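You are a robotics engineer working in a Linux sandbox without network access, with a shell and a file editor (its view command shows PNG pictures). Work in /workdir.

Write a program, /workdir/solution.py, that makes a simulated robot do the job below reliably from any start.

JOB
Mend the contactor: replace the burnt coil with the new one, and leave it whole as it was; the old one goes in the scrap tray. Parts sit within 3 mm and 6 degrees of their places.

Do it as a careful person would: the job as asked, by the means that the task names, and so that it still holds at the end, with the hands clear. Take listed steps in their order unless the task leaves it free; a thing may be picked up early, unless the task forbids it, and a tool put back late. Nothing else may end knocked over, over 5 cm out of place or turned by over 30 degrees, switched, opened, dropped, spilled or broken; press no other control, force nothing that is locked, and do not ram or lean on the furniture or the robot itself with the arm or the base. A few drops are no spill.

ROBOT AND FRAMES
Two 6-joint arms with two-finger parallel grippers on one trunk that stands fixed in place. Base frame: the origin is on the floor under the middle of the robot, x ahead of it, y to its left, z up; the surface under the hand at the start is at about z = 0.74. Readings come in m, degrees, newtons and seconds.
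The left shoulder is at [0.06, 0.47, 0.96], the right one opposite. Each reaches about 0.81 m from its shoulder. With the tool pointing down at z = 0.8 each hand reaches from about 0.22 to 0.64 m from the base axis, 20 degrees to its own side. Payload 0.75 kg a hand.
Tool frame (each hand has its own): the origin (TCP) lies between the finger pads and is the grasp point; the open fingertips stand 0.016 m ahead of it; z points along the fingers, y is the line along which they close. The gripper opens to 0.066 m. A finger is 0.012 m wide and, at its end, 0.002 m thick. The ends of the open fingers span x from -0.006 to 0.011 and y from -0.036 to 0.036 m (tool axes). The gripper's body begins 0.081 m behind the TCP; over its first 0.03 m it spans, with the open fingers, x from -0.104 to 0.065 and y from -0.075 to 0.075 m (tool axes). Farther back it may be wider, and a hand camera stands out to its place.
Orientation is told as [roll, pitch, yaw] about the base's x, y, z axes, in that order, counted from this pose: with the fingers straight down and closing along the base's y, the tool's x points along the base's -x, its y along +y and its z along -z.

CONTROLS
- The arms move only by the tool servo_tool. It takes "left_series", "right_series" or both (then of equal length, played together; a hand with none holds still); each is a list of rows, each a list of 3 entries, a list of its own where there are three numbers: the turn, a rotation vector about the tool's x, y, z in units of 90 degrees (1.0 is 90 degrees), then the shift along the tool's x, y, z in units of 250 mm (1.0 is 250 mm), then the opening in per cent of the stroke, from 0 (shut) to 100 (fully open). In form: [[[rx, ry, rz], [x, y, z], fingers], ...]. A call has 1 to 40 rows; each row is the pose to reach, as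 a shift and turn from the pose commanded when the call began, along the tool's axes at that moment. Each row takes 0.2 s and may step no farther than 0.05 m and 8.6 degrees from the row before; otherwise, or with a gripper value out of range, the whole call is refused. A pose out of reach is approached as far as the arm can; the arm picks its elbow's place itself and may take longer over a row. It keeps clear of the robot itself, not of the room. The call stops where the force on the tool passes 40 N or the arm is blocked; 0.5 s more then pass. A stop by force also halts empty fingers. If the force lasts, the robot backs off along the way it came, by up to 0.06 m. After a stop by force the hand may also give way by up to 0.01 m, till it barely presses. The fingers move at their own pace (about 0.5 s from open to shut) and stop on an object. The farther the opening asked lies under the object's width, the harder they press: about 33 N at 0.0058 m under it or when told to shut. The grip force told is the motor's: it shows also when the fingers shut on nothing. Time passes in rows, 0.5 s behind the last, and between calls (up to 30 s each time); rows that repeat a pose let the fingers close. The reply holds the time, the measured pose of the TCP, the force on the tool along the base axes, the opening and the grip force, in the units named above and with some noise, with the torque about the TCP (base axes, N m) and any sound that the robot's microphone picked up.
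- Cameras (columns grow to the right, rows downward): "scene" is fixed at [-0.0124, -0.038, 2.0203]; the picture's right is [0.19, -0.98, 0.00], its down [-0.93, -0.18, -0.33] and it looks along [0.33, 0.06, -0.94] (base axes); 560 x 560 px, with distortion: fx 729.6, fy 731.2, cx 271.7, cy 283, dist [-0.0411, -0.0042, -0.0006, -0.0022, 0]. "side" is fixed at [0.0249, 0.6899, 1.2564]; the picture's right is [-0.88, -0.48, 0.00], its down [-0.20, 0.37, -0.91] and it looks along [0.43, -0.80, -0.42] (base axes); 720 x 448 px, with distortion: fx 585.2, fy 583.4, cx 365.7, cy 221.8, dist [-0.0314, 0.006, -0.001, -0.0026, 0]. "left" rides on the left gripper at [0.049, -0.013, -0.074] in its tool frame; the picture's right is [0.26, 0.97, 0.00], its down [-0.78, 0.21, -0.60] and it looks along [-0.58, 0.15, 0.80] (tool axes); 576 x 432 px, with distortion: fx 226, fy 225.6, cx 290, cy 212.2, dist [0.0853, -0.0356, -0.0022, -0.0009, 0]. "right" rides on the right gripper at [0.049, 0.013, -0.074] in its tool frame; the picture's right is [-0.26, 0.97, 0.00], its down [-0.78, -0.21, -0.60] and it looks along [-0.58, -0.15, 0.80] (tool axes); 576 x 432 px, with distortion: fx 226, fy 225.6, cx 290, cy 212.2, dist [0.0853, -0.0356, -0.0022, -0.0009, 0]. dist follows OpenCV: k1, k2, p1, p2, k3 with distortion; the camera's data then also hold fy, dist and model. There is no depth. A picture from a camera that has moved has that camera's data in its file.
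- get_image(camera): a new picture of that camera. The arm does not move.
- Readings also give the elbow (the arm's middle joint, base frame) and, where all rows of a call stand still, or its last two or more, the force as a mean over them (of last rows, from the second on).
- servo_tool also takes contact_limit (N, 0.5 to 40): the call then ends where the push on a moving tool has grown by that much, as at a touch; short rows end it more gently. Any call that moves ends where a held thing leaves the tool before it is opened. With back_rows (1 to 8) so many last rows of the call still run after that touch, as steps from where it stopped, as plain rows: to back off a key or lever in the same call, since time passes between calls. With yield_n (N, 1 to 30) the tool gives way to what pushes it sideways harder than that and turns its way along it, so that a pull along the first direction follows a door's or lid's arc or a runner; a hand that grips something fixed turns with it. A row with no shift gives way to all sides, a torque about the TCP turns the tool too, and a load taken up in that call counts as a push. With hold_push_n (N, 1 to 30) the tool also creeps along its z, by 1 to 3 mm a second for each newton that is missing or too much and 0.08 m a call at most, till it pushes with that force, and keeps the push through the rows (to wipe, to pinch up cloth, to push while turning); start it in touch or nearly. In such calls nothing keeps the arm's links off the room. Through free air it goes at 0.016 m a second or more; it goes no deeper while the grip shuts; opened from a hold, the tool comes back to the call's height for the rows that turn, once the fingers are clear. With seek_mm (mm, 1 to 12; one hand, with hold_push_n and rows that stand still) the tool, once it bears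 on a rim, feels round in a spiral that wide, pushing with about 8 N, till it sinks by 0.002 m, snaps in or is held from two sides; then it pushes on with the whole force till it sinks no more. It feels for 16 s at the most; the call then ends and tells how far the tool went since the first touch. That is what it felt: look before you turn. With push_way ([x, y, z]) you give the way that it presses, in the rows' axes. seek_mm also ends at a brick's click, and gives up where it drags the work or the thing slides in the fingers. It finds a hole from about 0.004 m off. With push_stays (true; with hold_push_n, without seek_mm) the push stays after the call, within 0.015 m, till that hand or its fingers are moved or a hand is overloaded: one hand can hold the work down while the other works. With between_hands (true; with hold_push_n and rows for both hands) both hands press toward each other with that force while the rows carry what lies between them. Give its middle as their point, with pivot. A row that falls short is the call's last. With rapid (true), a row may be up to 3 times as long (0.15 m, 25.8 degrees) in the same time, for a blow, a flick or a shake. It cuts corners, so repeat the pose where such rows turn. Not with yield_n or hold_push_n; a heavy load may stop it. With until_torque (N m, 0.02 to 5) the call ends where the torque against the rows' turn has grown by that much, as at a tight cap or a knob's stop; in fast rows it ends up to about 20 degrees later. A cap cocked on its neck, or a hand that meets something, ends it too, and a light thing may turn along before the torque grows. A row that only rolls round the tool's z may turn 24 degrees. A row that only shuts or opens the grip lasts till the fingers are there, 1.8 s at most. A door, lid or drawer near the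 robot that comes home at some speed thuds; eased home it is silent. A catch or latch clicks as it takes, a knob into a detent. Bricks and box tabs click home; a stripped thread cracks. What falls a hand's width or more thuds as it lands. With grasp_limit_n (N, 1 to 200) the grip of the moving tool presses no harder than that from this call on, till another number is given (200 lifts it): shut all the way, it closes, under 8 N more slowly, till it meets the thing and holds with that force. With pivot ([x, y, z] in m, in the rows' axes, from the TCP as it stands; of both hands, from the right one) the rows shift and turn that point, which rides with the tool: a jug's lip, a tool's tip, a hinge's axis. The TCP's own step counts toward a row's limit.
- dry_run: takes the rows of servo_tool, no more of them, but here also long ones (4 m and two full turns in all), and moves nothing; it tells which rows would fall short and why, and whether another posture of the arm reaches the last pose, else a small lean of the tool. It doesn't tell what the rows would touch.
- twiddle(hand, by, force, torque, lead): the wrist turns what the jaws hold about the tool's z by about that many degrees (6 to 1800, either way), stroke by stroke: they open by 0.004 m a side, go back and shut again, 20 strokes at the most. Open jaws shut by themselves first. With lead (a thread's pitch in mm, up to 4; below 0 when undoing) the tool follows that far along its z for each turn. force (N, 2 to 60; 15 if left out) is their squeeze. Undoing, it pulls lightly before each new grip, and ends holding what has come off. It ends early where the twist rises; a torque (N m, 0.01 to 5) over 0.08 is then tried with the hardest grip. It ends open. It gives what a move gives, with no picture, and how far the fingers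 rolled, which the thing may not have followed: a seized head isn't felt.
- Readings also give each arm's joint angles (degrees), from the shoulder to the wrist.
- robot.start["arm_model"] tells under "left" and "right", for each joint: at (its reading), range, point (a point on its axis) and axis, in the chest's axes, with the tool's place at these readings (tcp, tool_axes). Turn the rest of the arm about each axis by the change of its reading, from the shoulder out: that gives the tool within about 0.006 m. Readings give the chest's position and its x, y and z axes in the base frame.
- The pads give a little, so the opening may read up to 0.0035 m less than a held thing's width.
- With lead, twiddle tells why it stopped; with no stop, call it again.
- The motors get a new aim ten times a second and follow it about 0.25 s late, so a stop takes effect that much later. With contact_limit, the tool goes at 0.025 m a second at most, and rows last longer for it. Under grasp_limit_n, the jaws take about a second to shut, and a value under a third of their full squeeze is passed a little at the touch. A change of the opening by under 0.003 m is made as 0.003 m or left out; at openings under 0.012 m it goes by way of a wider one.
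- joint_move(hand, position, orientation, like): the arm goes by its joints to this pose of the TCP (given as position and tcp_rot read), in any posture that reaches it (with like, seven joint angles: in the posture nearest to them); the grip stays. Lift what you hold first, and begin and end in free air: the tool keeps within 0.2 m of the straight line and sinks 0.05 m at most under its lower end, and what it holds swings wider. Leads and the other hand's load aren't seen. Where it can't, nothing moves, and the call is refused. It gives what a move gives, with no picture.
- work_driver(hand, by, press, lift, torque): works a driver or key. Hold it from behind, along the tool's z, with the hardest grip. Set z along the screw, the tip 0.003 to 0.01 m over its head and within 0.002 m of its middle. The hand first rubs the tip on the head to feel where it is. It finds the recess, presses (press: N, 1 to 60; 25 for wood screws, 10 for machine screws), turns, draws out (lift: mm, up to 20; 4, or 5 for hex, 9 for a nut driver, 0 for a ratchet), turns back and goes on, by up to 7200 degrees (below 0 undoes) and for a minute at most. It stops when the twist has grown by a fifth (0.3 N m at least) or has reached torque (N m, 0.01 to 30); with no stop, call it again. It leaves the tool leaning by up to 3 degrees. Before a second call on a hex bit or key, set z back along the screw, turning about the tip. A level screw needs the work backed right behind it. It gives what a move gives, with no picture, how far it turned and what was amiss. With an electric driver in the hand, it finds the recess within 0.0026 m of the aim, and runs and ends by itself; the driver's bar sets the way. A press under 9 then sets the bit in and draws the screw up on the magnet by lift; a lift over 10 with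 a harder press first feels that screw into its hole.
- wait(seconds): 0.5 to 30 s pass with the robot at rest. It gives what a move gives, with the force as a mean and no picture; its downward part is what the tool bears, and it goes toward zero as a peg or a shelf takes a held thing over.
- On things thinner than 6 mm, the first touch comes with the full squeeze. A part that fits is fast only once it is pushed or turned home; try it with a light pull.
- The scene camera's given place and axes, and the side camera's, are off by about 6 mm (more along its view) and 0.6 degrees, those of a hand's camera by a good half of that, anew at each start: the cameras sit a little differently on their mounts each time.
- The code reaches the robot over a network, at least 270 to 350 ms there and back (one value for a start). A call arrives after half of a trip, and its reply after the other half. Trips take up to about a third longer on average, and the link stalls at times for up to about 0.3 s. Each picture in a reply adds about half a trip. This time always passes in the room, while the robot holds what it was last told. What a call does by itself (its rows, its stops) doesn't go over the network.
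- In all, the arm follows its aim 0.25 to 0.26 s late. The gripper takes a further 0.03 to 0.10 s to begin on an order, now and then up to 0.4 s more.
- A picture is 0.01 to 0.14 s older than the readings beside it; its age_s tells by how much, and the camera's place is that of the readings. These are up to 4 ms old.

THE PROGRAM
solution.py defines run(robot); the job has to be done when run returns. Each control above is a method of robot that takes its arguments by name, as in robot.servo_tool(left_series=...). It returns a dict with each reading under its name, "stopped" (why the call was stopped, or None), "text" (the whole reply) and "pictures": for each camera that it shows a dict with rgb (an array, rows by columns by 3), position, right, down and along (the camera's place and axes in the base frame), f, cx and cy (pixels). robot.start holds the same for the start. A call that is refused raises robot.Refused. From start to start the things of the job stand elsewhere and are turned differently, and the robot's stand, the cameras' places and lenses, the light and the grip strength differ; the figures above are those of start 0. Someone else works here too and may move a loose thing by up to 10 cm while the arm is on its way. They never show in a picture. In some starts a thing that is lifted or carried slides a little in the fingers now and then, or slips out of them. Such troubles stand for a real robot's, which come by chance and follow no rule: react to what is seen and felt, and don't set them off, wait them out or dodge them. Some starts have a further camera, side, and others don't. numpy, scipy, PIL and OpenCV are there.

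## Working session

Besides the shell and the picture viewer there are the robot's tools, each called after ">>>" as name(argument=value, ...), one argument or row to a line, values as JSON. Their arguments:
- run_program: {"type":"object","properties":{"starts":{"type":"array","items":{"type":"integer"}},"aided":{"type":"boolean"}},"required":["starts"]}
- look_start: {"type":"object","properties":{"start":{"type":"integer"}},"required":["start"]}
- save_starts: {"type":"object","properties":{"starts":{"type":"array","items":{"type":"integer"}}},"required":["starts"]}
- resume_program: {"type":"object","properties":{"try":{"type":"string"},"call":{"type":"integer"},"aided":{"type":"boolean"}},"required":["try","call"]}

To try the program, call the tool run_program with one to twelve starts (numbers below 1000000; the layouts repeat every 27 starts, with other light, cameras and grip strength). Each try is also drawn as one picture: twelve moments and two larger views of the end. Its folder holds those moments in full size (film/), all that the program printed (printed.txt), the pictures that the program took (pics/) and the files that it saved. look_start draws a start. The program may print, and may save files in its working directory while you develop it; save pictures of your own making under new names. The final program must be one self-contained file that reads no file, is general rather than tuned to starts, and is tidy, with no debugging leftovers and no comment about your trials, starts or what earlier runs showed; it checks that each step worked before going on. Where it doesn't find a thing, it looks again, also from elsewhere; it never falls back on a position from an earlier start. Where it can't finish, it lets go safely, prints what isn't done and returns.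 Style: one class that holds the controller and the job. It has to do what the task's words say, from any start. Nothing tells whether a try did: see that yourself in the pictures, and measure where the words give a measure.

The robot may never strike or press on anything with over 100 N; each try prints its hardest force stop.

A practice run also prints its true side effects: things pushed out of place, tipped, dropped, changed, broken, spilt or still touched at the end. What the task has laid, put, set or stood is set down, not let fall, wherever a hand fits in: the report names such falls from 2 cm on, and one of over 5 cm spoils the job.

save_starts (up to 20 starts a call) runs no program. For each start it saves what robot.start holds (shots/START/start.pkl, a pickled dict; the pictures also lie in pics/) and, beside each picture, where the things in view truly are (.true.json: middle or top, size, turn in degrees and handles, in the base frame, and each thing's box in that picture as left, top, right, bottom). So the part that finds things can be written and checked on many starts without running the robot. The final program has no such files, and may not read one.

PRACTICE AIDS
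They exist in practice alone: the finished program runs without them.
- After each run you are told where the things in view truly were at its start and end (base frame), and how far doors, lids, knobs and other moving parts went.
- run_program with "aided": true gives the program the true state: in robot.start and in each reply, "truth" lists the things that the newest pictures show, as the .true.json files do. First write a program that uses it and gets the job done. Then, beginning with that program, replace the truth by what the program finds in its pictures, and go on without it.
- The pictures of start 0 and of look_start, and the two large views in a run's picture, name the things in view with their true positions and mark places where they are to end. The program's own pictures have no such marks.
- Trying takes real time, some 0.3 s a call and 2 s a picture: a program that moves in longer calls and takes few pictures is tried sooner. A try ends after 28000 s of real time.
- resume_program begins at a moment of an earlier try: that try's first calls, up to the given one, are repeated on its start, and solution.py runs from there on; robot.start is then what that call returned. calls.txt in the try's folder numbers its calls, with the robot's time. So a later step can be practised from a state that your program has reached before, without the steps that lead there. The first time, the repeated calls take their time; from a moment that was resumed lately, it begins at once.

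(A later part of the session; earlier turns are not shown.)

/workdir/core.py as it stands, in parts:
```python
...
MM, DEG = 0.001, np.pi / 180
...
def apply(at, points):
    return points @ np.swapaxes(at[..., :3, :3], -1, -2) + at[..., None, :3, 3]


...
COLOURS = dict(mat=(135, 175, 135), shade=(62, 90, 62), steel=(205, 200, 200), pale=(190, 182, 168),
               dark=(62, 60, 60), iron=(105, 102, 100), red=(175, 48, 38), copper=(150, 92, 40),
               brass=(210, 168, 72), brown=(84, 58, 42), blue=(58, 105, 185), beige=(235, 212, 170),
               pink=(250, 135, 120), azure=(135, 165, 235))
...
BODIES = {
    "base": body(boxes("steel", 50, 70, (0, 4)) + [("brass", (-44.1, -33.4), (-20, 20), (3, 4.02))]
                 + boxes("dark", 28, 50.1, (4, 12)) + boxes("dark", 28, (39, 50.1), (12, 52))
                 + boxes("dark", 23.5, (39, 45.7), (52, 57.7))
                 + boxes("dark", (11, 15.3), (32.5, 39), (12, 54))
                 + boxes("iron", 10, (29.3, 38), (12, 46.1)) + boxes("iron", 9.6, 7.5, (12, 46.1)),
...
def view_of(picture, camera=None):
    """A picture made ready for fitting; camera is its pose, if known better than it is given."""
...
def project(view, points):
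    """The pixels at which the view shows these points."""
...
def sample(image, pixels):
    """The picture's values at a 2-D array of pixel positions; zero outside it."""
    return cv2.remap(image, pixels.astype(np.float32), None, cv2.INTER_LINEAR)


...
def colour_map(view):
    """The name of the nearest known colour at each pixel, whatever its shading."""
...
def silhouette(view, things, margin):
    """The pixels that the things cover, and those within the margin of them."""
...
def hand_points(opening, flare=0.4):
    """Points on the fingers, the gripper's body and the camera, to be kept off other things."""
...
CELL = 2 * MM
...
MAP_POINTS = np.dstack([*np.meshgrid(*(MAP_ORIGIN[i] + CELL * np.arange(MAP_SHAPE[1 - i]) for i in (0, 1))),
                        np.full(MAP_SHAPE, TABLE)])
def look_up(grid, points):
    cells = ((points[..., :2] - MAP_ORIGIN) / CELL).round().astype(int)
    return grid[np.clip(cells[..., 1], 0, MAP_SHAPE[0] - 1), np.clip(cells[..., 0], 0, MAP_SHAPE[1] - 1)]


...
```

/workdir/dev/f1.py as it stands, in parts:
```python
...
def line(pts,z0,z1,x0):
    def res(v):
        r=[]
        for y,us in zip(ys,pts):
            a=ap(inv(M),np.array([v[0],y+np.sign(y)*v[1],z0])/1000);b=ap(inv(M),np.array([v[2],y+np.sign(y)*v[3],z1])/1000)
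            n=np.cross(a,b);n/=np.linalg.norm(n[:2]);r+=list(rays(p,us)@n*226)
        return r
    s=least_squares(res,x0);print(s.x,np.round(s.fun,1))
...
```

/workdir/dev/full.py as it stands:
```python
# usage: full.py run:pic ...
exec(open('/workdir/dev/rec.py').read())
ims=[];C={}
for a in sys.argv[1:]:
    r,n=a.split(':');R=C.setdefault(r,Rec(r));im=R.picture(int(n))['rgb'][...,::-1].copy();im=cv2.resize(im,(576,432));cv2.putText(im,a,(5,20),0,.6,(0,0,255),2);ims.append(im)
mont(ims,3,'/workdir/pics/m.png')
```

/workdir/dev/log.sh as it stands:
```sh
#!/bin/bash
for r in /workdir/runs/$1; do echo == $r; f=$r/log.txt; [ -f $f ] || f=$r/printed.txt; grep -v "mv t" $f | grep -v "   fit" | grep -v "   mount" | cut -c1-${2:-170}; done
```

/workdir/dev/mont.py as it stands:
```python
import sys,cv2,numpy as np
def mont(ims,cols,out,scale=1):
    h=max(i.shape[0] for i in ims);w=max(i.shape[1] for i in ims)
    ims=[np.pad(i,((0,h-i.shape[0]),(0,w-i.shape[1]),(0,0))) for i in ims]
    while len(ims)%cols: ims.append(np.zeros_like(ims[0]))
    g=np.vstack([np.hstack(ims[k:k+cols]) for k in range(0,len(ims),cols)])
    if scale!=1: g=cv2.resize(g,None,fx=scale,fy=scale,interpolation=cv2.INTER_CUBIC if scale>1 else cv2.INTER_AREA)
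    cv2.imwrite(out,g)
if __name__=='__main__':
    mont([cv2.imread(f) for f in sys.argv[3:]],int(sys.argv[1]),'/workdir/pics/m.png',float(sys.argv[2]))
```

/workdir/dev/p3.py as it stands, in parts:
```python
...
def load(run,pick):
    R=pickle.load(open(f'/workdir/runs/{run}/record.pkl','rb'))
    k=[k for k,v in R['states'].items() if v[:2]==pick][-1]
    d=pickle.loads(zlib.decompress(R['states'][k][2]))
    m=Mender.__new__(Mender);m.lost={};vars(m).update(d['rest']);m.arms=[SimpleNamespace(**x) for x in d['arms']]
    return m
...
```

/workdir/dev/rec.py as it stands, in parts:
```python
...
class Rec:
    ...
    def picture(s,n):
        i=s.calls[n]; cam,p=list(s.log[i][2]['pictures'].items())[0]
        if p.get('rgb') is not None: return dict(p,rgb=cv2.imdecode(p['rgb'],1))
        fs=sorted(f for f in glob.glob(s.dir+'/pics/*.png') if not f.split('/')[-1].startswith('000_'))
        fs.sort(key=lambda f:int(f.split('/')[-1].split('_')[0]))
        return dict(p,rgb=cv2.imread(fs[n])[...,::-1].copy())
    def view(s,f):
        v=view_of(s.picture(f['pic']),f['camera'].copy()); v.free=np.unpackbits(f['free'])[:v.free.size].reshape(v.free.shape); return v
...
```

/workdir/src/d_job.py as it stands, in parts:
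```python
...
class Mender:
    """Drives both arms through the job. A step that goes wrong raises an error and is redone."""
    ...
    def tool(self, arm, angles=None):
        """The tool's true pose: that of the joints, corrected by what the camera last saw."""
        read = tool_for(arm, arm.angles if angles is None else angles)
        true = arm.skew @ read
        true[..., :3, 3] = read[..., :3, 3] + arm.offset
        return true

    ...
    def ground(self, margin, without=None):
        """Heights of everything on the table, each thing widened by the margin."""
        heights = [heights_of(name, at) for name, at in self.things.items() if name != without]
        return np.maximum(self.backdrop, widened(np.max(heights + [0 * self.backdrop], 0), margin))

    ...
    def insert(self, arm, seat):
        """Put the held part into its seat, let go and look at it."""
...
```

```bash
cd /workdir && cat > dev/c2.py <<'EOF'
# colour share of all loose-part fits, own colours and the other coil's
exec(open('/workdir/dev/rec.py').read())
import os,collections
S=collections.defaultdict(list)
for d in sorted(glob.glob('/workdir/runs/02[0-3]*')):
    r=os.path.basename(d)
    if not os.path.exists(d+'/record.pkl'): continue
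    R=Rec(r); done=set()
    for f in R.fits:
        name=list(f['guesses'][0])[0]
        if f['tries']==30 and f['found'] and f['found']['score']>0.45 and f['pic'] not in done and name!='tray':
            done.add(f['pic']); v=R.view(f); at=f['found']['poses'][name]
            m=silhouette(v,{name:at},0)&(v.free>0)
            ys,xs=np.nonzero(m); v.tone=v.tone[ys.min():ys.max()+1,xs.min():xs.max()+1]; m=m[ys.min():ys.max()+1,xs.min():xs.max()+1]
            c=colour_map(v)[m]
            S[name].append((r,f['pic'],{k:(c==k).mean() for k in COLOURS}))
pickle.dump(dict(S),open('pics/c2.pkl','wb'))
for name,L in S.items():
    sh=np.array([sum(x[2][k] for k in BODIES[name].colours) for x in L])
    print(name,len(L),'own',np.percentile(sh,[0,2,10,50]),{k:round(np.mean([x[2][k] for x in L]),2) for k in COLOURS if np.mean([x[2][k] for x in L])>.02})
    if 'coil' in name:
        o=BODIES['new coil' if name=='burnt coil' else 'burnt coil'].colours
        print('  other',np.percentile([sum(x[2][k] for k in o) for x in L],[50,90,100]))
EOF
timeout 570 python3 dev/c2.py
```

```text
cover 116 own [0.32 0.4  0.56 0.79] {'steel': np.float64(0.09), 'pale': np.float64(0.66), 'dark': np.float64(0.05), 'iron': np.float64(0.18)}
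carrier 115 own [0.06 0.09 0.31 0.6 ] {'steel': np.float64(0.03), 'pale': np.float64(0.03), 'red': np.float64(0.32), 'copper': np.float64(0.24), 'brass': np.float64(0.05), 'brown': np.float64(0.1), 'beige': np.float64(0.07), 'pink': np.float64(0.15)}
armature 126 own [0.46 0.58 0.82 0.92] {'mat': np.float64(0.02), 'shade': np.float64(0.08), 'steel': np.float64(0.19), 'dark': np.float64(0.25), 'iron': np.float64(0.45)}
burnt coil 81 own [0.15 0.18 0.41 0.59] {'dark': np.float64(0.3), 'iron': np.float64(0.05), 'brass': np.float64(0.03), 'brown': np.float64(0.57)}
  other [0. 0. 0.]
new coil 117 own [0.   0.   0.8  0.87] {'dark': np.float64(0.05), 'brass': np.float64(0.02), 'brown': np.float64(0.03), 'blue': np.float64(0.74), 'azure': np.float64(0.09)}
  other [0.01 0.03 0.65]
```

```bash
cd /workdir && cat > dev/p5.py <<'EOF'
exec(open('/workdir/dev/p3.py').read().split("if __name__")[0])
def state(run,k):
    R=pickle.load(open(f'/workdir/runs/{run}/record.pkl','rb')); d=pickle.loads(zlib.decompress(R['states'][k][2]))
    m=Mender.__new__(Mender);vars(m).update(d['rest']);m.arms=[SimpleNamespace(**x) for x in d['arms']]; return m
if __name__=='__main__':
    m=state('023_start69',158); arm=m.arms[0]; t=m.tool(arm); print(t, m.lost['armature'])
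    g=m.ground(0)
    for back in (81,111):
        P_=np.array([(x,y,-back) for x in range(-104,66,4) for y in range(-75,76,4)])*MM
        w=apply(t,P_); c=w[:,2]-look_up(g,w); k=np.argsort(c)[:5]; print(back,P_[k]*1000,c[k]*1000)
    hp=hand_points(.031); w=apply(t,hp); c=w[:,2]-look_up(g,w); k=np.argsort(c)[:8]; print(hp[k]*1000,c[k]*1000)
    w=apply(t,hp); c=w[:,2]-look_up(m.ground(6*MM),w); k=np.argsort(c)[:8]; print(hp[k]*1000,c[k]*1000)
EOF
python3 dev/p5.py; ls runs/023_start69/film
```

```text
[[-0.75 -0.15  0.64  0.52]
 [-0.12  0.99  0.09  0.14]
 [-0.64 -0.01 -0.77  0.78]
 [ 0.    0.    0.    1.  ]] [[ 0.15  0.99 -0.    0.52]
 [-0.99  0.15 -0.    0.14]
 [-0.    0.    1.    0.74]
 [ 0.    0.    0.    1.  ]]
81 [[ 48. -35. -81.]
 [ 48. -39. -81.]
 [ 56. -35. -81.]
 [ 56. -39. -81.]
 [ 44. -35. -81.]] [13.96 14.   14.51 14.55 16.54]
111 [[  24.  -35. -111.]
 [  24.  -39. -111.]
 [  20.  -35. -111.]
 [  20.  -39. -111.]
 [  20.  -43. -111.]] [52.37 52.41 54.94 54.98 55.03]
[[ 28.2 -40.9 -38. ]
 [ 31.4 -47.3 -54. ]
 [  9.   18.5  18. ]
 [  9.   15.5  18. ]
 [  9.  -15.5  18. ]
 [  9.  -18.5  18. ]
 [ 35.  -38.  -81. ]
 [ 10.2  20.9  12. ]] [-0.42 15.72 20.48 20.52 20.84 20.87 22.36 24.28]
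[[ 28.2 -40.9 -38. ]
 [ 66.  -28.  -72. ]
 [ 31.4 -47.3 -54. ]
 [ 42.  -28.  -62. ]
 [ 65.  -75.  -81. ]
 [  9.   18.5  18. ]
 [  9.   15.5  18. ]
 [  9.  -15.5  18. ]] [-6.12  1.11  4.12  8.92 18.93 20.48 20.52 20.84]
00_0s.png
01_28s.png
02_51s.png
03_77s.png
04_101s.png
05_130s.png
06_170s.png
07_218s.png
08_278s.png
09_363s.png
10_458s.png
11_558s.png
```

```bash
cd /workdir && python3 - <<'EOF'
import pickle,numpy as np
np.set_printoptions(suppress=True,precision=2)
S=pickle.load(open('pics/c2.pkl','rb'))
def sh(name,cols,skip='start70'): return np.array([sum(x[2][k] for k in cols) for x in S[name] if skip not in x[0]])
P=[0,2,10,50,90,98,100]
for name,cols in (('carrier',('red','copper','pink')),('carrier',('red','copper','pink','brown')),('burnt coil',('brown','dark')),('new coil',('brown','dark')),('new coil',('blue','azure')),('burnt coil',('blue','azure'))):
    print(name,cols,np.percentile(sh(name,cols),P))
EOF
```

```text
carrier ('red', 'copper', 'pink') [0.12 0.54 0.62 0.73 0.8  0.85 0.94]
carrier ('red', 'copper', 'pink', 'brown') [0.55 0.63 0.71 0.83 0.89 0.94 0.96]
burnt coil ('brown', 'dark') [0.49 0.63 0.79 0.89 0.95 0.96 0.98]
new coil ('brown', 'dark') [0.   0.   0.01 0.04 0.1  0.14 0.18]
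new coil ('blue', 'azure') [0.76 0.78 0.82 0.88 0.92 0.94 0.95]
burnt coil ('blue', 'azure') [0. 0. 0. 0. 0. 0. 0.]
```

```bash
cd /workdir && cat dev/mont.py; ls shots | tr '\n' ' '; python3 - <<'EOF'
import sys,glob,cv2,json
sys.path.insert(0,'/workdir/dev')
from mont import mont
ims=[]
for s in range(27):
    fs=[f for k in range(4) for f in glob.glob(f'/workdir/runs/02[023]_start{s+27*k}/pics/*scene.png')+glob.glob(f'/workdir/runs/01[78]_start{s+27*k}/pics/*scene.png') if '/000_' not in f]
    if not fs: print('none',s); continue
    d=sorted(fs)[0].rsplit('/',1)[0]; f=sorted(x for x in fs if x.startswith(d))[0]
    im=cv2.resize(cv2.imread(f)[60:440],(330,224)); cv2.putText(im,str(s),(5,20),0,.7,(0,0,255),2); ims.append(im)
mont(ims,5,'/workdir/pics/m.png')
EOF
```

```text
import sys,cv2,numpy as np
def mont(ims,cols,out,scale=1):
    h=max(i.shape[0] for i in ims);w=max(i.shape[1] for i in ims)
    ims=[np.pad(i,((0,h-i.shape[0]),(0,w-i.shape[1]),(0,0))) for i in ims]
    while len(ims)%cols: ims.append(np.zeros_like(ims[0]))
    g=np.vstack([np.hstack(ims[k:k+cols]) for k in range(0,len(ims),cols)])
    if scale!=1: g=cv2.resize(g,None,fx=scale,fy=scale,interpolation=cv2.INTER_CUBIC if scale>1 else cv2.INTER_AREA)
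    cv2.imwrite(out,g)
if __name__=='__main__':
    mont([cv2.imread(f) for f in sys.argv[3:]],int(sys.argv[1]),'/workdir/pics/m.png',float(sys.argv[2]))
0 1 10 11 12 13 14 15 16 17 18 19 2 20 21 22 23 24 25 26 3 4 5 6 7 8 9 
```

View /workdir/pics/m.png

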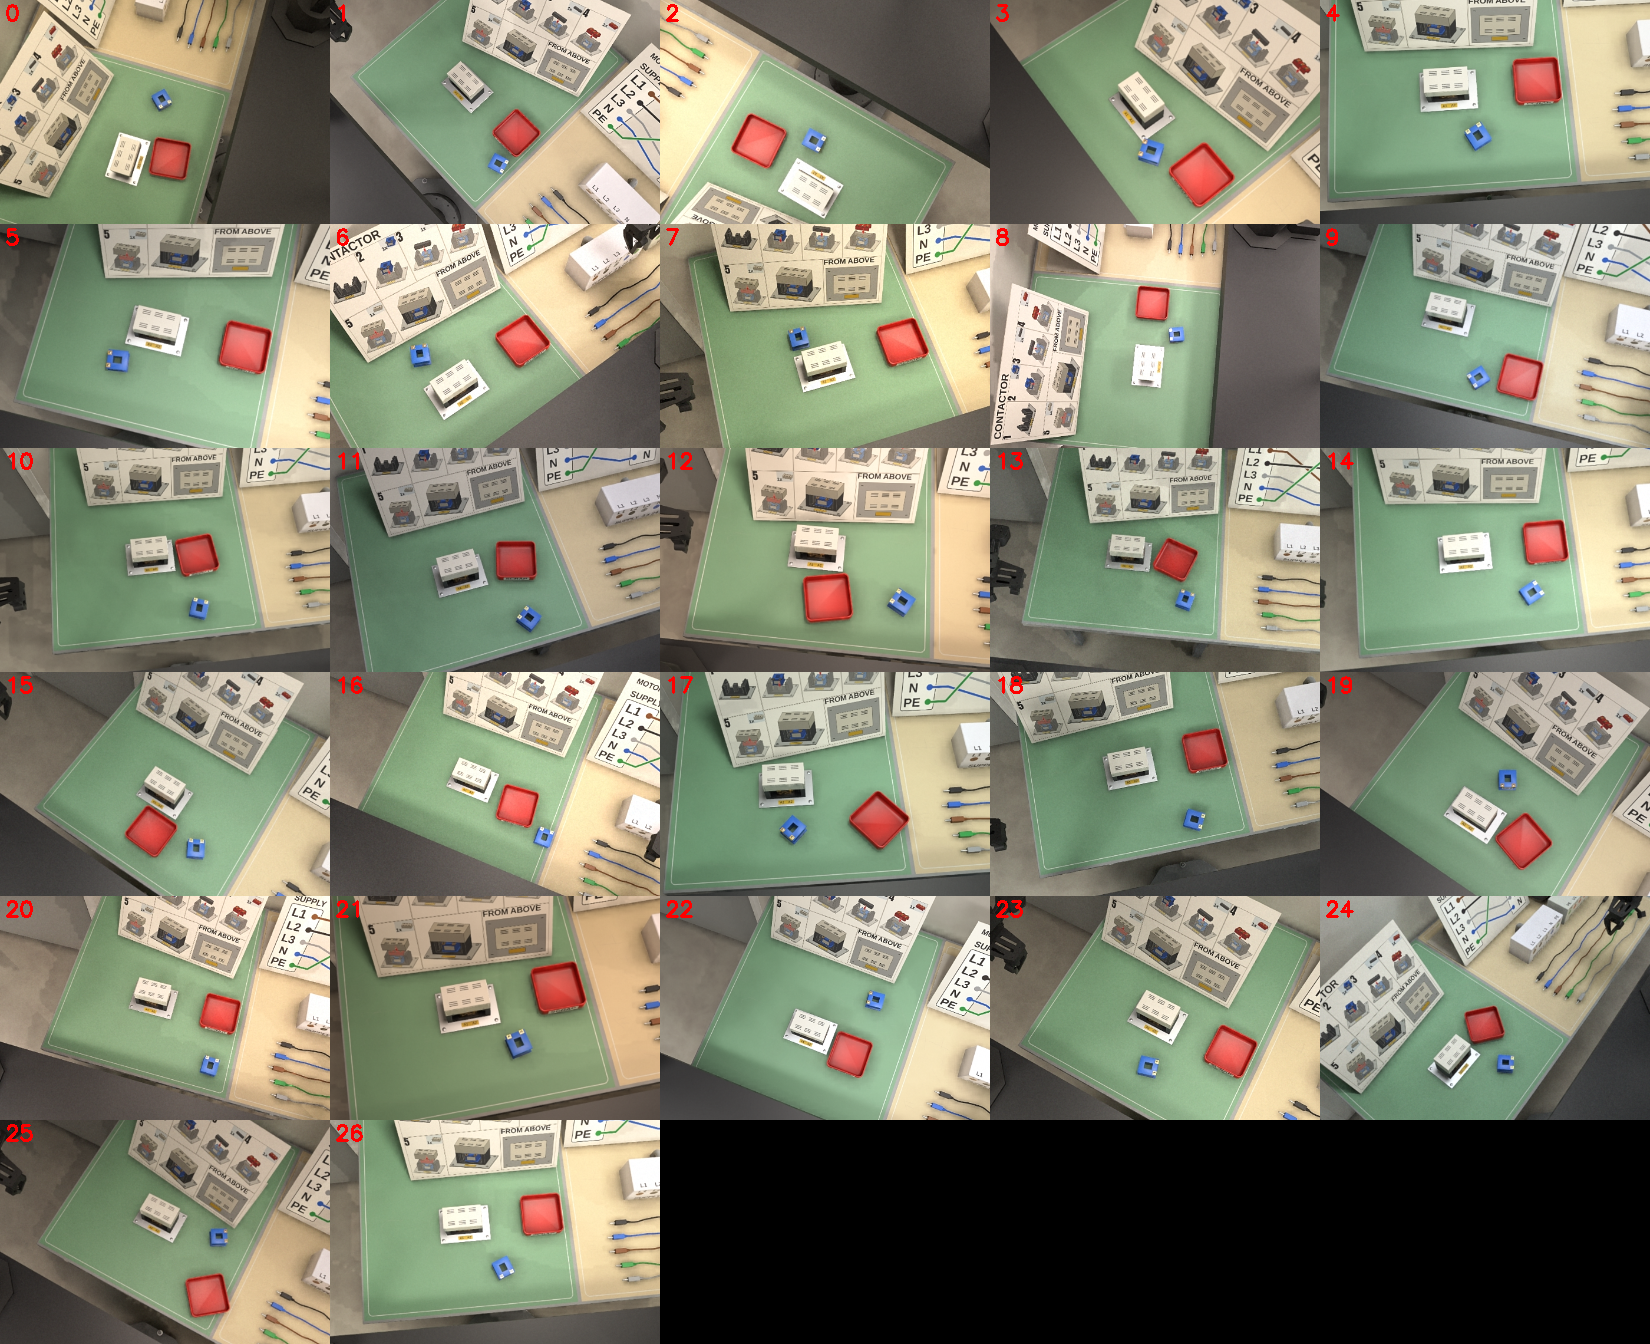

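```bash
cd /workdir && ls shots/0 shots/0/pics; python3 - <<'EOF'
import json,glob
for s in (0,1,9,16,17,20):
    f=glob.glob(f'/workdir/shots/{s}/**/*scene*.true.json',recursive=True)[0]
    d=json.load(open(f)); L=d if isinstance(d,list) else d.get('things',d)
    print(s,[ (t.get('name'),t.get('middle') or t.get('top'),t.get('size')) for t in L] if isinstance(L,list) else L)
EOF
cat dev/p1.py
```

```text
shots/0:
pics
start.pkl

shots/0/pics:
000_left.json
000_left.png
000_left.true.json
000_right.json
000_right.png
000_right.true.json
000_scene.json
000_scene.png
000_scene.true.json
000_side.json
000_side.png
000_side.true.json
0 [('new coil', None, [0.046, 0.048, 0.03]), ('arc cover', None, [0.1, 0.056, 0.033]), ('burnt coil', None, [0.046, 0.048, 0.03]), ('scrap tray', [0.329, 0.059, 0.744], [0.1, 0.1]), ('scrap tray', None, [0.11, 0.11, 0.03]), ('brown plug', None, [0.013, 0.013, 0.048]), ('blue plug', None, [0.013, 0.013, 0.048]), ('green plug', None, [0.013, 0.013, 0.048]), ('black plug', None, [0.013, 0.013, 0.048]), ('grey plug', None, [0.013, 0.013, 0.048]), ('leaflet', None, [0.42, 0.193, 0.265])]
1 [('new coil', None, [0.046, 0.048, 0.03]), ('arc cover', None, [0.1, 0.056, 0.033]), ('burnt coil', None, [0.046, 0.048, 0.03]), ('scrap tray', [0.505, -0.02, 0.744], [0.1, 0.1]), ('scrap tray', None, [0.11, 0.11, 0.03]), ('brown plug', None, [0.013, 0.013, 0.048]), ('green plug', None, [0.013, 0.013, 0.048]), ('blue plug', None, [0.013, 0.013, 0.048]), ('grey plug', None, [0.013, 0.013, 0.048]), ('black plug', None, [0.013, 0.013, 0.048])]
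9 [('new coil', None, [0.046, 0.048, 0.03]), ('arc cover', None, [0.1, 0.056, 0.033]), ('burnt coil', None, [0.046, 0.048, 0.03]), ('scrap tray', [0.319, -0.144, 0.744], [0.1, 0.1]), ('scrap tray', None, [0.11, 0.11, 0.03]), ('brown plug', None, [0.013, 0.013, 0.048]), ('blue plug', None, [0.013, 0.013, 0.048]), ('green plug', None, [0.013, 0.013, 0.048]), ('black plug', None, [0.013, 0.013, 0.048]), ('grey plug', None, [0.013, 0.013, 0.048]), ('leaflet', None, [0.42, 0.193, 0.265])]
16 [('new coil', None, [0.046, 0.048, 0.03]), ('arc cover', None, [0.1, 0.056, 0.033]), ('burnt coil', None, [0.046, 0.048, 0.03]), ('scrap tray', [0.373, -0.114, 0.744], [0.1, 0.1]), ('scrap tray', None, [0.11, 0.11, 0.03]), ('leaflet', None, [0.42, 0.193, 0.265]), ('blue plug', None, [0.013, 0.013, 0.048]), ('brown plug', None, [0.013, 0.013, 0.048]), ('black plug', None, [0.013, 0.013, 0.048]), ('green plug', None, [0.013, 0.013, 0.048]), ('grey plug', None, [0.013, 0.013, 0.048])]
17 [('new coil', None, [0.046, 0.048, 0.03]), ('arc cover', None, [0.1, 0.056, 0.033]), ('burnt coil', None, [0.046, 0.048, 0.03]), ('scrap tray', [0.343, -0.031, 0.744], [0.1, 0.1]), ('scrap tray', None, [0.11, 0.11, 0.03]), ('brown plug', None, [0.013, 0.013, 0.048]), ('blue plug', None, [0.013, 0.013, 0.048]), ('green plug', None, [0.013, 0.013, 0.048]), ('black plug', None, [0.013, 0.013, 0.048]), ('leaflet', None, [0.42, 0.193, 0.265]), ('grey plug', None, [0.013, 0.013, 0.048])]
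20 [('new coil', None, [0.046, 0.048, 0.03]), ('arc cover', None, [0.1, 0.056, 0.033]), ('burnt coil', None, [0.046, 0.048, 0.03]), ('scrap tray', [0.455, -0.17, 0.744], [0.1, 0.1]), ('scrap tray', None, [0.11, 0.11, 0.03]), ('brown plug', None, [0.013, 0.013, 0.048]), ('blue plug', None, [0.013, 0.013, 0.048]), ('green plug', None, [0.013, 0.013, 0.048]), ('black plug', None, [0.013, 0.013, 0.048]), ('leaflet', None, [0.42, 0.193, 0.265]), ('grey plug', None, [0.013, 0.013, 0.048])]
import sys,pickle,json,glob,time
exec(open('/workdir/core.py').read())
np.set_printoptions(suppress=True,precision=2,linewidth=200)
class R: pass
for s in eval(sys.argv[1]):
    st=pickle.load(open(f'/workdir/shots/{s}/start.pkl','rb'));th={}
    for f in glob.glob(f'/workdir/shots/{s}/pics/*.true.json'):
        for t in json.load(open(f))['things']:
            if 'centre' in t: th[t['name']]=t
    r=R();r.start=st;m=Mender(r)
    P=lambda t:shift([*t['centre'][:2],TABLE])@turn('z',(t['yaw']+90)*DEG)
    m.things={'base':P(th['arc cover']),'tray':P(th['scrap tray']),'new coil':P(th['new coil'])}
    m.things.update({p:m.seat_of(p) for p,_ in STEPS[:4]});b=m.things['base'][:3,3]
    X,Y=MAP_POINTS[...,0],MAP_POINTS[...,1]
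    if 'leaflet' in th: L=inverse(P(th['leaflet']));far=apply(L,MAP_POINTS)[...,0]<-.075
    else: far=X<b[0]+.13
    m.mat=(X>b[0]-.2)&(np.abs(Y-b[1])<.3)&far
    m.backdrop=(TABLE+np.where(X<TRUNK_REACH,TRUNK_HEIGHT,np.minimum(2*distance_from(m.mat),np.where(X>b[0],.15,.015)))).astype(np.float32)
    out=f'{s:2d}';t0=time.time()
    for name,where in STEPS:
        for k in range(3):
            try: arm,g,goal,final=m.plan(name,where);final=final==where
            except RuntimeError as e: out+=' FAIL';break
            d=lambda t:f'{np.arcsin(t[2,0])/-DEG:.0f}/{norm(t[:3,3]-arm.lengths[2]*t[:3,2]-arm.shoulder)*1000:.0f}'
            a,c=m.things[name]@g,goal@g
            out+=f' |{name[:3]} {arm.side[0]} {d(a)}>{norm(c[:3,3]-arm.lengths[2]*c[:3,2]-arm.shoulder)*1000:.0f}'+(f'{(goal[:2,3]-b[:2])*1000}'.replace('.','').replace('  ',' ') if where=='aside' or not final else '')
            m.things[name]=goal
            if final: break
    print(out,round(time.time()-t0,1))
```

```bash
cd /workdir && cat > dev/c3.py <<'EOF'
# top views of the scene pictures with the colour classes
exec(open('/workdir/dev/rec.py').read())
import os
ims=[]
for d in sorted(glob.glob('/workdir/runs/02[23]*'))[:24]:
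    r=os.path.basename(d); R=Rec(r); v=view_of(R.picture(0)); px=project(v,MAP_POINTS)
    rgb=sample(np.clip(v.tone**2-8,0,255).astype(np.uint8),px); c=colour_map(v)
    b=sample((c=='beige').astype(np.uint8),px); g=sample(np.isin(c,('mat','shade')).astype(np.uint8),px)
    im=rgb[...,::-1].copy(); im[b>0]=(0,140,255); 
    im=im[90:400,80:400].transpose(1,0,2)[::-1,::-1].copy(); cv2.putText(im,r[4:],(5,20),0,.6,(0,0,255),2)
    for x in (.3,.4,.5,.6): cv2.line(im,(0,int(400-x/CELL)),(10,int(400-x/CELL)),(255,0,0),1)
    for y in (0,-.1,-.2,-.3,-.4): cv2.line(im,(int(400-(y+.7)/CELL),0),(int(400-(y+.7)/CELL),10),(255,0,0),1)
    ims.append(cv2.resize(im,None,fx=.85,fy=.85))
mont(ims,6,'/workdir/pics/m.png')
EOF
python3 dev/c3.py
```

```text
(no output)
```

View /workdir/pics/m.png

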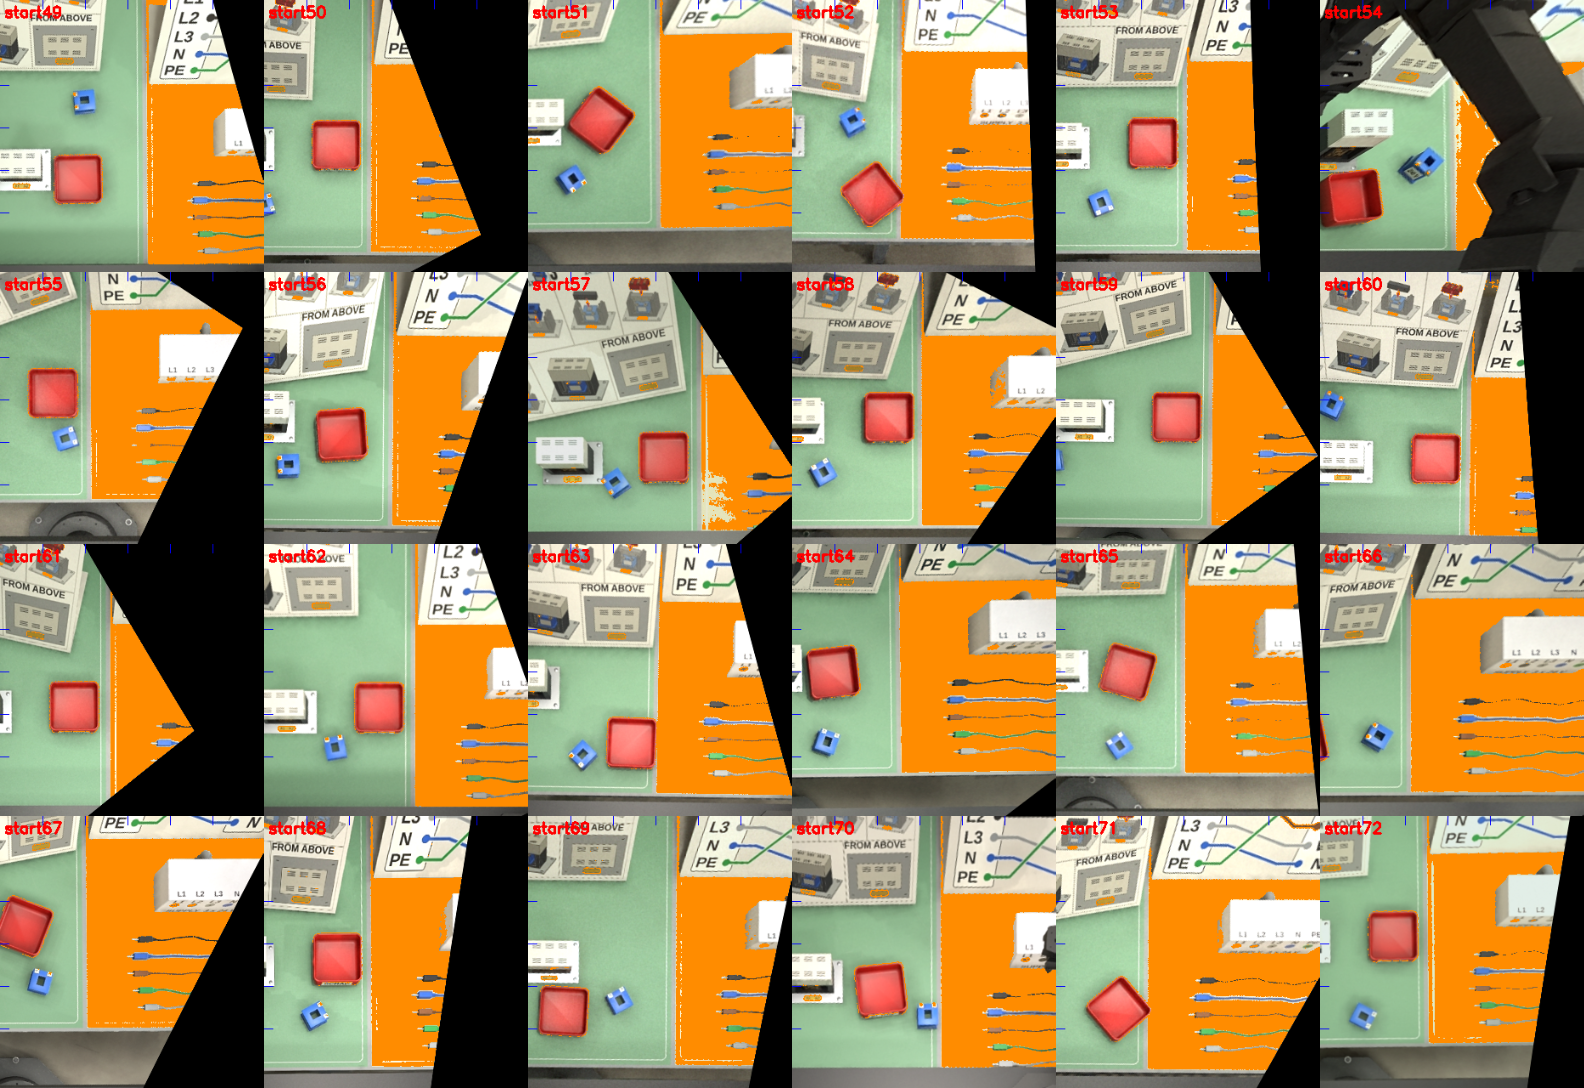

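```bash
cd /workdir && python3 - <<'EOF'
import json,glob,numpy as np
np.set_printoptions(suppress=True,precision=2)
seen={}
for f in glob.glob('runs/*/pics/000_scene.json'):
    s=int(f.split('start')[1].split('/')[0]); d=json.load(open(f)); seen[s]=d
for s in sorted(seen):
    d=seen[s]
    if d['position'][2]<1.8 or abs(d['position'][1])>.25: print(s,np.array(d['position']),np.array(d['along']),round(d['f']))
P=np.array([d['position'] for d in seen.values()]); print(len(P),P.min(0),P.max(0))
EOF
dev/log.sh 022_start54 200 | head -12; python3 dev/full.py 022_start54:0 022_start54:1 022_start54:2 022_start54:3 022_start54:4 022_start54:5
```

```text
1 [ 0.23 -0.32  1.98] [ 0.19  0.3  -0.93] 730
2 [ 0.19 -0.1   1.65] [ 0.21  0.12 -0.97] 672
3 [ 0.02 -0.24  1.61] [ 0.34  0.19 -0.92] 718
5 [ 0.18 -0.15  1.66] [ 0.28  0.19 -0.94] 666
6 [0.15 0.04 1.67] [ 0.21 -0.09 -0.97] 666
7 [0.11 0.23 1.64] [ 0.34 -0.1  -0.94] 613
9 [ 0.04 -0.15  1.65] [ 0.34  0.17 -0.93] 600
10 [0.11 0.24 1.71] [ 0.34 -0.1  -0.93] 633
11 [0.25 0.04 1.73] [ 0.15 -0.06 -0.99] 558
12 [0.05 0.14 1.65] [ 0.33  0.03 -0.94] 664
13 [0.18 0.19 1.68] [ 0.35 -0.15 -0.92] 666
14 [0.2  0.13 1.73] [ 0.17 -0.02 -0.98] 646
15 [0.1  0.08 1.7 ] [ 0.32 -0.06 -0.95] 636
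16 [0.15 0.   1.71] [ 0.24 -0.08 -0.97] 613
17 [0.02 0.13 1.63] [ 0.39 -0.02 -0.92] 642
18 [0.19 0.15 1.74] [ 0.21 -0.03 -0.98] 616
20 [ 0.12 -0.11  1.73] [ 0.25  0.08 -0.96] 546
21 [0.13 0.01 1.69] [ 0.24 -0.01 -0.97] 711
22 [ 0.08 -0.02  1.66] [ 0.36  0.06 -0.93] 642
23 [0.12 0.08 1.73] [ 0.22  0.03 -0.97] 706
24 [0.16 0.1  1.7 ] [ 0.29 -0.02 -0.96] 625
25 [ 0.18 -0.03  1.72] [ 0.23  0.13 -0.96] 571
26 [0.19 0.04 1.71] [ 0.17 -0.01 -0.99] 606
27 [0.33 0.17 1.71] [ 0.06 -0.19 -0.98] 554
28 [ 0.34 -0.09  1.7 ] [ 0.12  0.13 -0.98] 530
29 [0.38 0.08 1.69] [-0.07 -0.04 -1.  ] 616
30 [ 0.13 -0.31  1.62] [ 0.21  0.27 -0.94] 676
31 [0.14 0.04 1.71] [ 0.21 -0.01 -0.98] 697
32 [ 0.21 -0.02  1.7 ] [ 0.18  0.04 -0.98] 683
33 [0.09 0.12 1.64] [ 0.29 -0.21 -0.93] 619
34 [ 0.37 -0.04  1.69] [-0.03  0.18 -0.98] 586
35 [0.38 0.11 1.76] [ 0.01 -0.1  -0.99] 508
36 [ 0.15 -0.08  1.69] [ 0.21  0.05 -0.98] 573
37 [0.14 0.15 1.71] [ 0.29 -0.03 -0.96] 589
38 [0.08 0.13 1.68] [ 0.37 -0.11 -0.92] 635
39 [0.11 0.08 1.66] [ 0.22  0.08 -0.97] 600
41 [0.43 0.13 1.73] [-0.07 -0.08 -0.99] 540
42 [ 0.13 -0.16  1.7 ] [ 0.3   0.2  -0.93] 584
43 [ 0.14 -0.11  1.71] [ 0.2   0.08 -0.98] 549
44 [0.14 0.25 1.69] [ 0.27 -0.16 -0.95] 500
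45 [0.21 0.14 1.75] [ 0.18 -0.04 -0.98] 634
46 [ 0.18 -0.08  1.69] [ 0.2   0.14 -0.97] 615
47 [ 0.08 -0.09  1.72] [ 0.28  0.08 -0.96] 548
48 [0.09 0.05 1.68] [ 0.3  -0.06 -0.95] 730
49 [ 0.23 -0.05  1.71] [ 0.19  0.07 -0.98] 561
50 [ 0.14 -0.    1.72] [ 0.26  0.14 -0.95] 649
51 [0.22 0.32 1.68] [ 0.28 -0.36 -0.89] 535
53 [0.14 0.06 1.71] [ 0.21  0.03 -0.98] 617
54 [-0.11  0.92  1.51] [ 0.42 -0.75 -0.51] 730
55 [ 0.34 -0.2   1.66] [ 0.14  0.28 -0.95] 608
56 [0.05 0.1  1.64] [ 0.36 -0.07 -0.93] 689
57 [ 0.06 -0.3   1.61] [ 0.29  0.26 -0.92] 689
58 [0.15 0.17 1.69] [ 0.25 -0.13 -0.96] 672
59 [ 0.25 -0.12  1.69] [ 0.2   0.15 -0.97] 658
60 [ 0.15 -0.02  1.67] [ 0.21  0.04 -0.98] 661
61 [ 0.14 -0.05  1.67] [ 0.28  0.23 -0.93] 662
62 [ 0.15 -0.12  1.73] [ 0.25  0.13 -0.96] 574
63 [ 0.08 -0.12  1.68] [ 0.28  0.12 -0.95] 614
64 [0.17 0.29 1.7 ] [ 0.3  -0.26 -0.92] 581
65 [0.29 0.05 1.74] [ 0.1   0.01 -1.  ] 529
66 [0.11 0.33 1.66] [ 0.29 -0.27 -0.92] 542
67 [0.26 0.15 1.69] [ 0.26 -0.1  -0.96] 670
68 [0.04 0.1  1.68] [ 0.35  0.   -0.94] 681
69 [0.23 0.06 1.73] [ 0.15 -0.02 -0.99] 594
71 [0.   0.26 2.01] [ 0.31 -0.12 -0.94] 730
72 [0.23 0.1  1.75] [ 0.14 -0.01 -0.99] 592
73 [-0.11 -0.32  1.51] [0.43 0.92 2.04]
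== /workdir/runs/022_start54
  t=9 p0 SEARCH base 0.32/405 [443.26  56.73] up=[0. 0. 1.]; 0.28/363 [586.08  -8.37] up=[0. 0. 1.]; 0.20/381 [704.71 208.01] up=[0. 0. 1.];
  t=9 p1 SEARCH base 0.32/387 [443.08  52.13] up=[0. 0. 1.]; 0.23/359 [583.51 -21.1 ] up=[0. 0. 1.]; 0.19/381 [703.54 208.06] up=[0. 0. 1.];
  t=24 p2 SEARCH base 0.48/986 [447.25  79.05] up=[0. 0. 1.]; 0.41/1038 [443.4  135.93] up=[0. 0. 1.]; 0.26/605 [591.32 220.57] up=[0. 0. 1.];
  t=39 p3 SEARCH base 0.66/285 [453.51  85.2 ] up=[0. 0. 1.]; 0.25/624 [ 566.2  -122.16] up=[0. 0. 1.]; 0.20/642 [ 553.06 -143.05] up=[0. 0. 1.];
  t=39 p3 SEARCH tray 0.78/186 [319.93  51.86] up=[0. 0. 1.]; 0.29/173 [372.8   65.73] up=[0. 0. 1.]; 0.06/179 [281.2  -18.62] up=[0. 0. 1.];
  t=39 p3 SEARCH new coil 0.82/93 [ 398.18 -115.92] up=[0. 0. 1.]; 0.80/92 [ 397.37 -115.18] up=[0. 0. 1.]; 0.24/93 [386.86 -59.97] up=[0. 0. 1.];
t=39 call 9 p4 PLAN cover->aside left via=aside up=[0. 0. 1.]>[0. 0. 1.] from [453.6   87.44 822.03] lean 15 span 0.519 roll 59 to [320.09 222.24 770.03] lean 15 span 0.327 roll 80
  t=68 descend touch=False e=[ 1.14 -0.8   1.89] F=[1.7, -1.4, 4.7]
  t=70 grip 55.1 F=[-0.2, -0.2, 7.0] skew=[ 0.66 -2.98 -3.11] off=[  1.54 -15.05   0.22]
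  t=74 call 22 HEARD pop STOP None F=[3.4, -2.1, 5.5] w=55.1
  t=81 descend touch=True e=[ 1.11 -1.18 24.54] F=[-3.2, 4.9, 19.5]
```

View /workdir/pics/m.png

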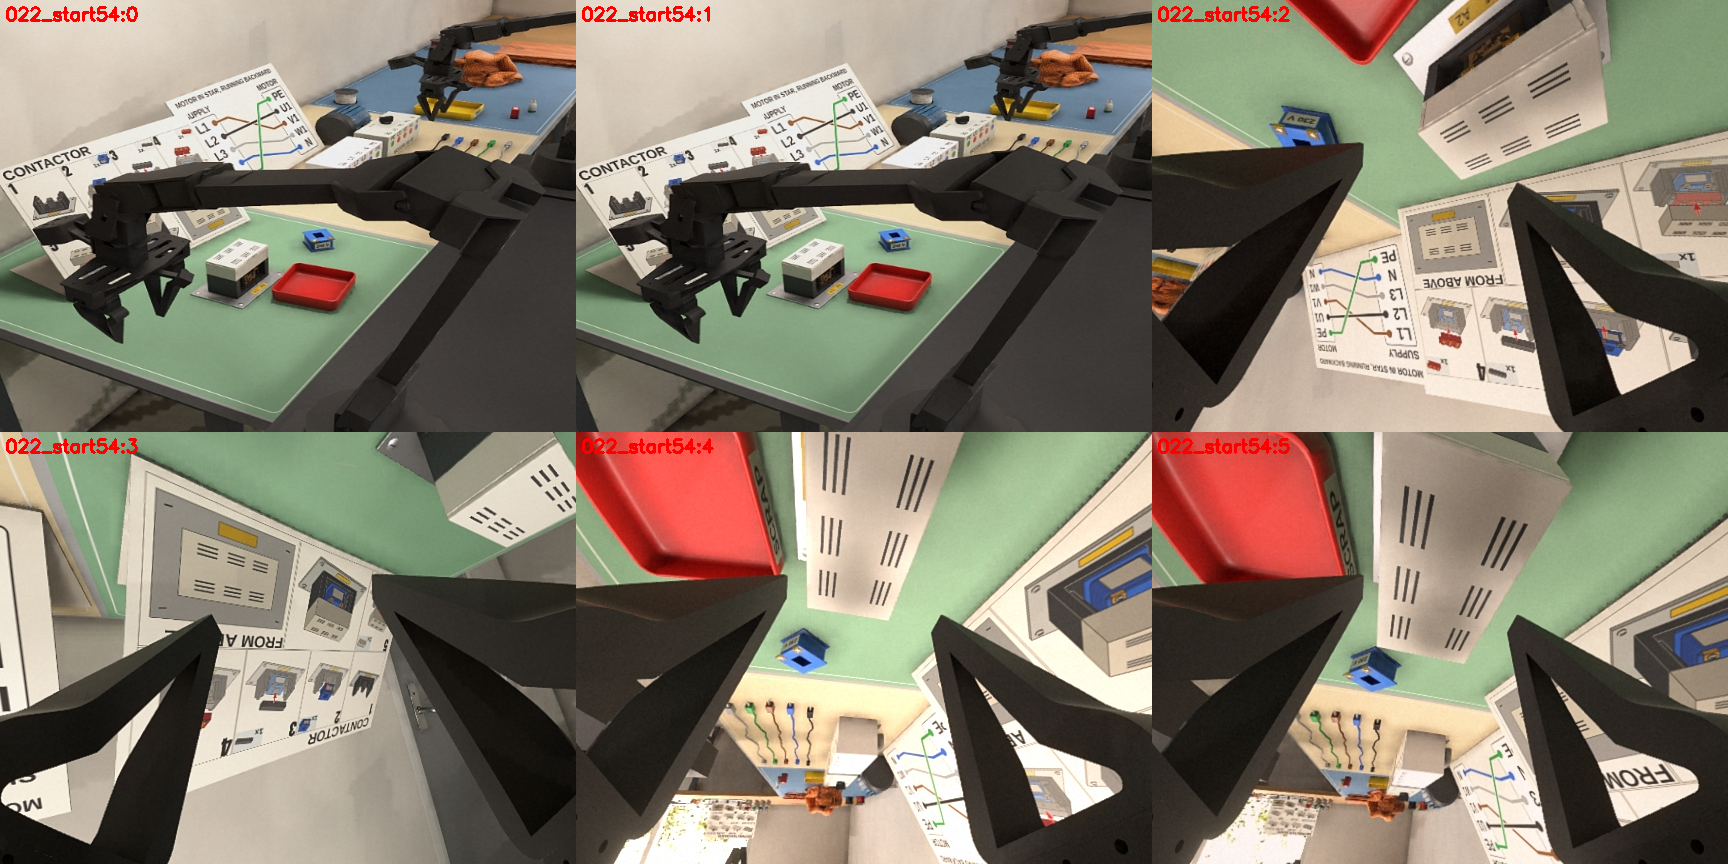

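>>> save_starts(
  starts=[500000,500001,500002,500003,500004,500005,500006,500007,500008,500009,500010,500011,500012,500013,500014,500015,500016,500017,500018,500019],
)

```text
shots/500000: start.pkl, pics/000_scene.true.json, pics/000_right.true.json, pics/000_left.true.json, pics/000_side.true.json
shots/500001: start.pkl, pics/000_scene.true.json, pics/000_right.true.json, pics/000_left.true.json, pics/000_side.true.json
shots/500002: start.pkl, pics/000_scene.true.json, pics/000_right.true.json, pics/000_left.true.json, pics/000_side.true.json
shots/500003: start.pkl, pics/000_scene.true.json, pics/000_right.true.json, pics/000_left.true.json, pics/000_side.true.json
shots/500004: start.pkl, pics/000_scene.true.json, pics/000_right.true.json, pics/000_left.true.json, pics/000_side.true.json
shots/500005: start.pkl, pics/000_scene.true.json, pics/000_right.true.json, pics/000_left.true.json, pics/000_side.true.json
shots/500006: start.pkl, pics/000_scene.true.json, pics/000_right.true.json, pics/000_left.true.json, pics/000_side.true.json
shots/500007: start.pkl, pics/000_scene.true.json, pics/000_right.true.json, pics/000_left.true.json, pics/000_side.true.json
shots/500008: start.pkl, pics/000_scene.true.json, pics/000_right.true.json, pics/000_left.true.json, pics/000_side.true.json
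shots/500009: start.pkl, pics/000_scene.true.json, pics/000_right.true.json, pics/000_left.true.json, pics/000_side.true.json
shots/500010: start.pkl, pics/000_scene.true.json, pics/000_right.true.json, pics/000_left.true.json, pics/000_side.true.json
shots/500011: start.pkl, pics/000_scene.true.json, pics/000_right.true.json, pics/000_left.true.json, pics/000_side.true.json
shots/500012: start.pkl, pics/000_scene.true.json, pics/000_right.true.json, pics/000_left.true.json, pics/000_side.true.json
shots/500013: start.pkl, pics/000_scene.true.json, pics/000_right.true.json, pics/000_left.true.json, pics/000_side.true.json
shots/500014: start.pkl, pics/000_scene.true.json, pics/000_right.true.json, pics/000_left.true.json, pics/000_side.true.json
shots/500015: start.pkl, pics/000_scene.true.json, pics/000_right.true.json, pics/000_left.true.json, pics/000_side.true.json
shots/500016: start.pkl, pics/000_scene.true.json, pics/000_right.true.json, pics/000_left.true.json, pics/000_side.true.json
shots/500017: start.pkl, pics/000_scene.true.json, pics/000_right.true.json, pics/000_left.true.json, pics/000_side.true.json
shots/500018: start.pkl, pics/000_scene.true.json, pics/000_right.true.json, pics/000_left.true.json, pics/000_side.true.json
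shots/500019: start.pkl, pics/000_scene.true.json, pics/000_right.true.json, pics/000_left.true.json, pics/000_side.true.json
```

>>> save_starts(
  starts=[500020,500021,500022,500023,500024,500025,500026,500027,500028,500029,500030,500031,500032,500033,500034,500035,500036,500037,500038,500039],
)

```text
shots/500020: start.pkl, pics/000_scene.true.json, pics/000_right.true.json, pics/000_left.true.json, pics/000_side.true.json
shots/500021: start.pkl, pics/000_scene.true.json, pics/000_right.true.json, pics/000_left.true.json, pics/000_side.true.json
shots/500022: start.pkl, pics/000_scene.true.json, pics/000_right.true.json, pics/000_left.true.json, pics/000_side.true.json
shots/500023: start.pkl, pics/000_scene.true.json, pics/000_right.true.json, pics/000_left.true.json, pics/000_side.true.json
shots/500024: start.pkl, pics/000_scene.true.json, pics/000_right.true.json, pics/000_left.true.json, pics/000_side.true.json
shots/500025: start.pkl, pics/000_scene.true.json, pics/000_right.true.json, pics/000_left.true.json, pics/000_side.true.json
shots/500026: start.pkl, pics/000_scene.true.json, pics/000_right.true.json, pics/000_left.true.json, pics/000_side.true.json
shots/500027: start.pkl, pics/000_scene.true.json, pics/000_right.true.json, pics/000_left.true.json, pics/000_side.true.json
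shots/500028: start.pkl, pics/000_scene.true.json, pics/000_right.true.json, pics/000_left.true.json, pics/000_side.true.json
shots/500029: start.pkl, pics/000_scene.true.json, pics/000_right.true.json, pics/000_left.true.json, pics/000_side.true.json
shots/500030: start.pkl, pics/000_scene.true.json, pics/000_right.true.json, pics/000_left.true.json, pics/000_side.true.json
shots/500031: start.pkl, pics/000_scene.true.json, pics/000_right.true.json, pics/000_left.true.json, pics/000_side.true.json
shots/500032: start.pkl, pics/000_scene.true.json, pics/000_right.true.json, pics/000_left.true.json, pics/000_side.true.json
shots/500033: start.pkl, pics/000_scene.true.json, pics/000_right.true.json, pics/000_left.true.json, pics/000_side.true.json
shots/500034: start.pkl, pics/000_scene.true.json, pics/000_right.true.json, pics/000_left.true.json, pics/000_side.true.json
shots/500035: start.pkl, pics/000_scene.true.json, pics/000_right.true.json, pics/000_left.true.json, pics/000_side.true.json
shots/500036: start.pkl, pics/000_scene.true.json, pics/000_right.true.json, pics/000_left.true.json, pics/000_side.true.json
shots/500037: start.pkl, pics/000_scene.true.json, pics/000_right.true.json, pics/000_left.true.json, pics/000_side.true.json
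shots/500038: start.pkl, pics/000_scene.true.json, pics/000_right.true.json, pics/000_left.true.json, pics/000_side.true.json
shots/500039: start.pkl, pics/000_scene.true.json, pics/000_right.true.json, pics/000_left.true.json, pics/000_side.true.json
```

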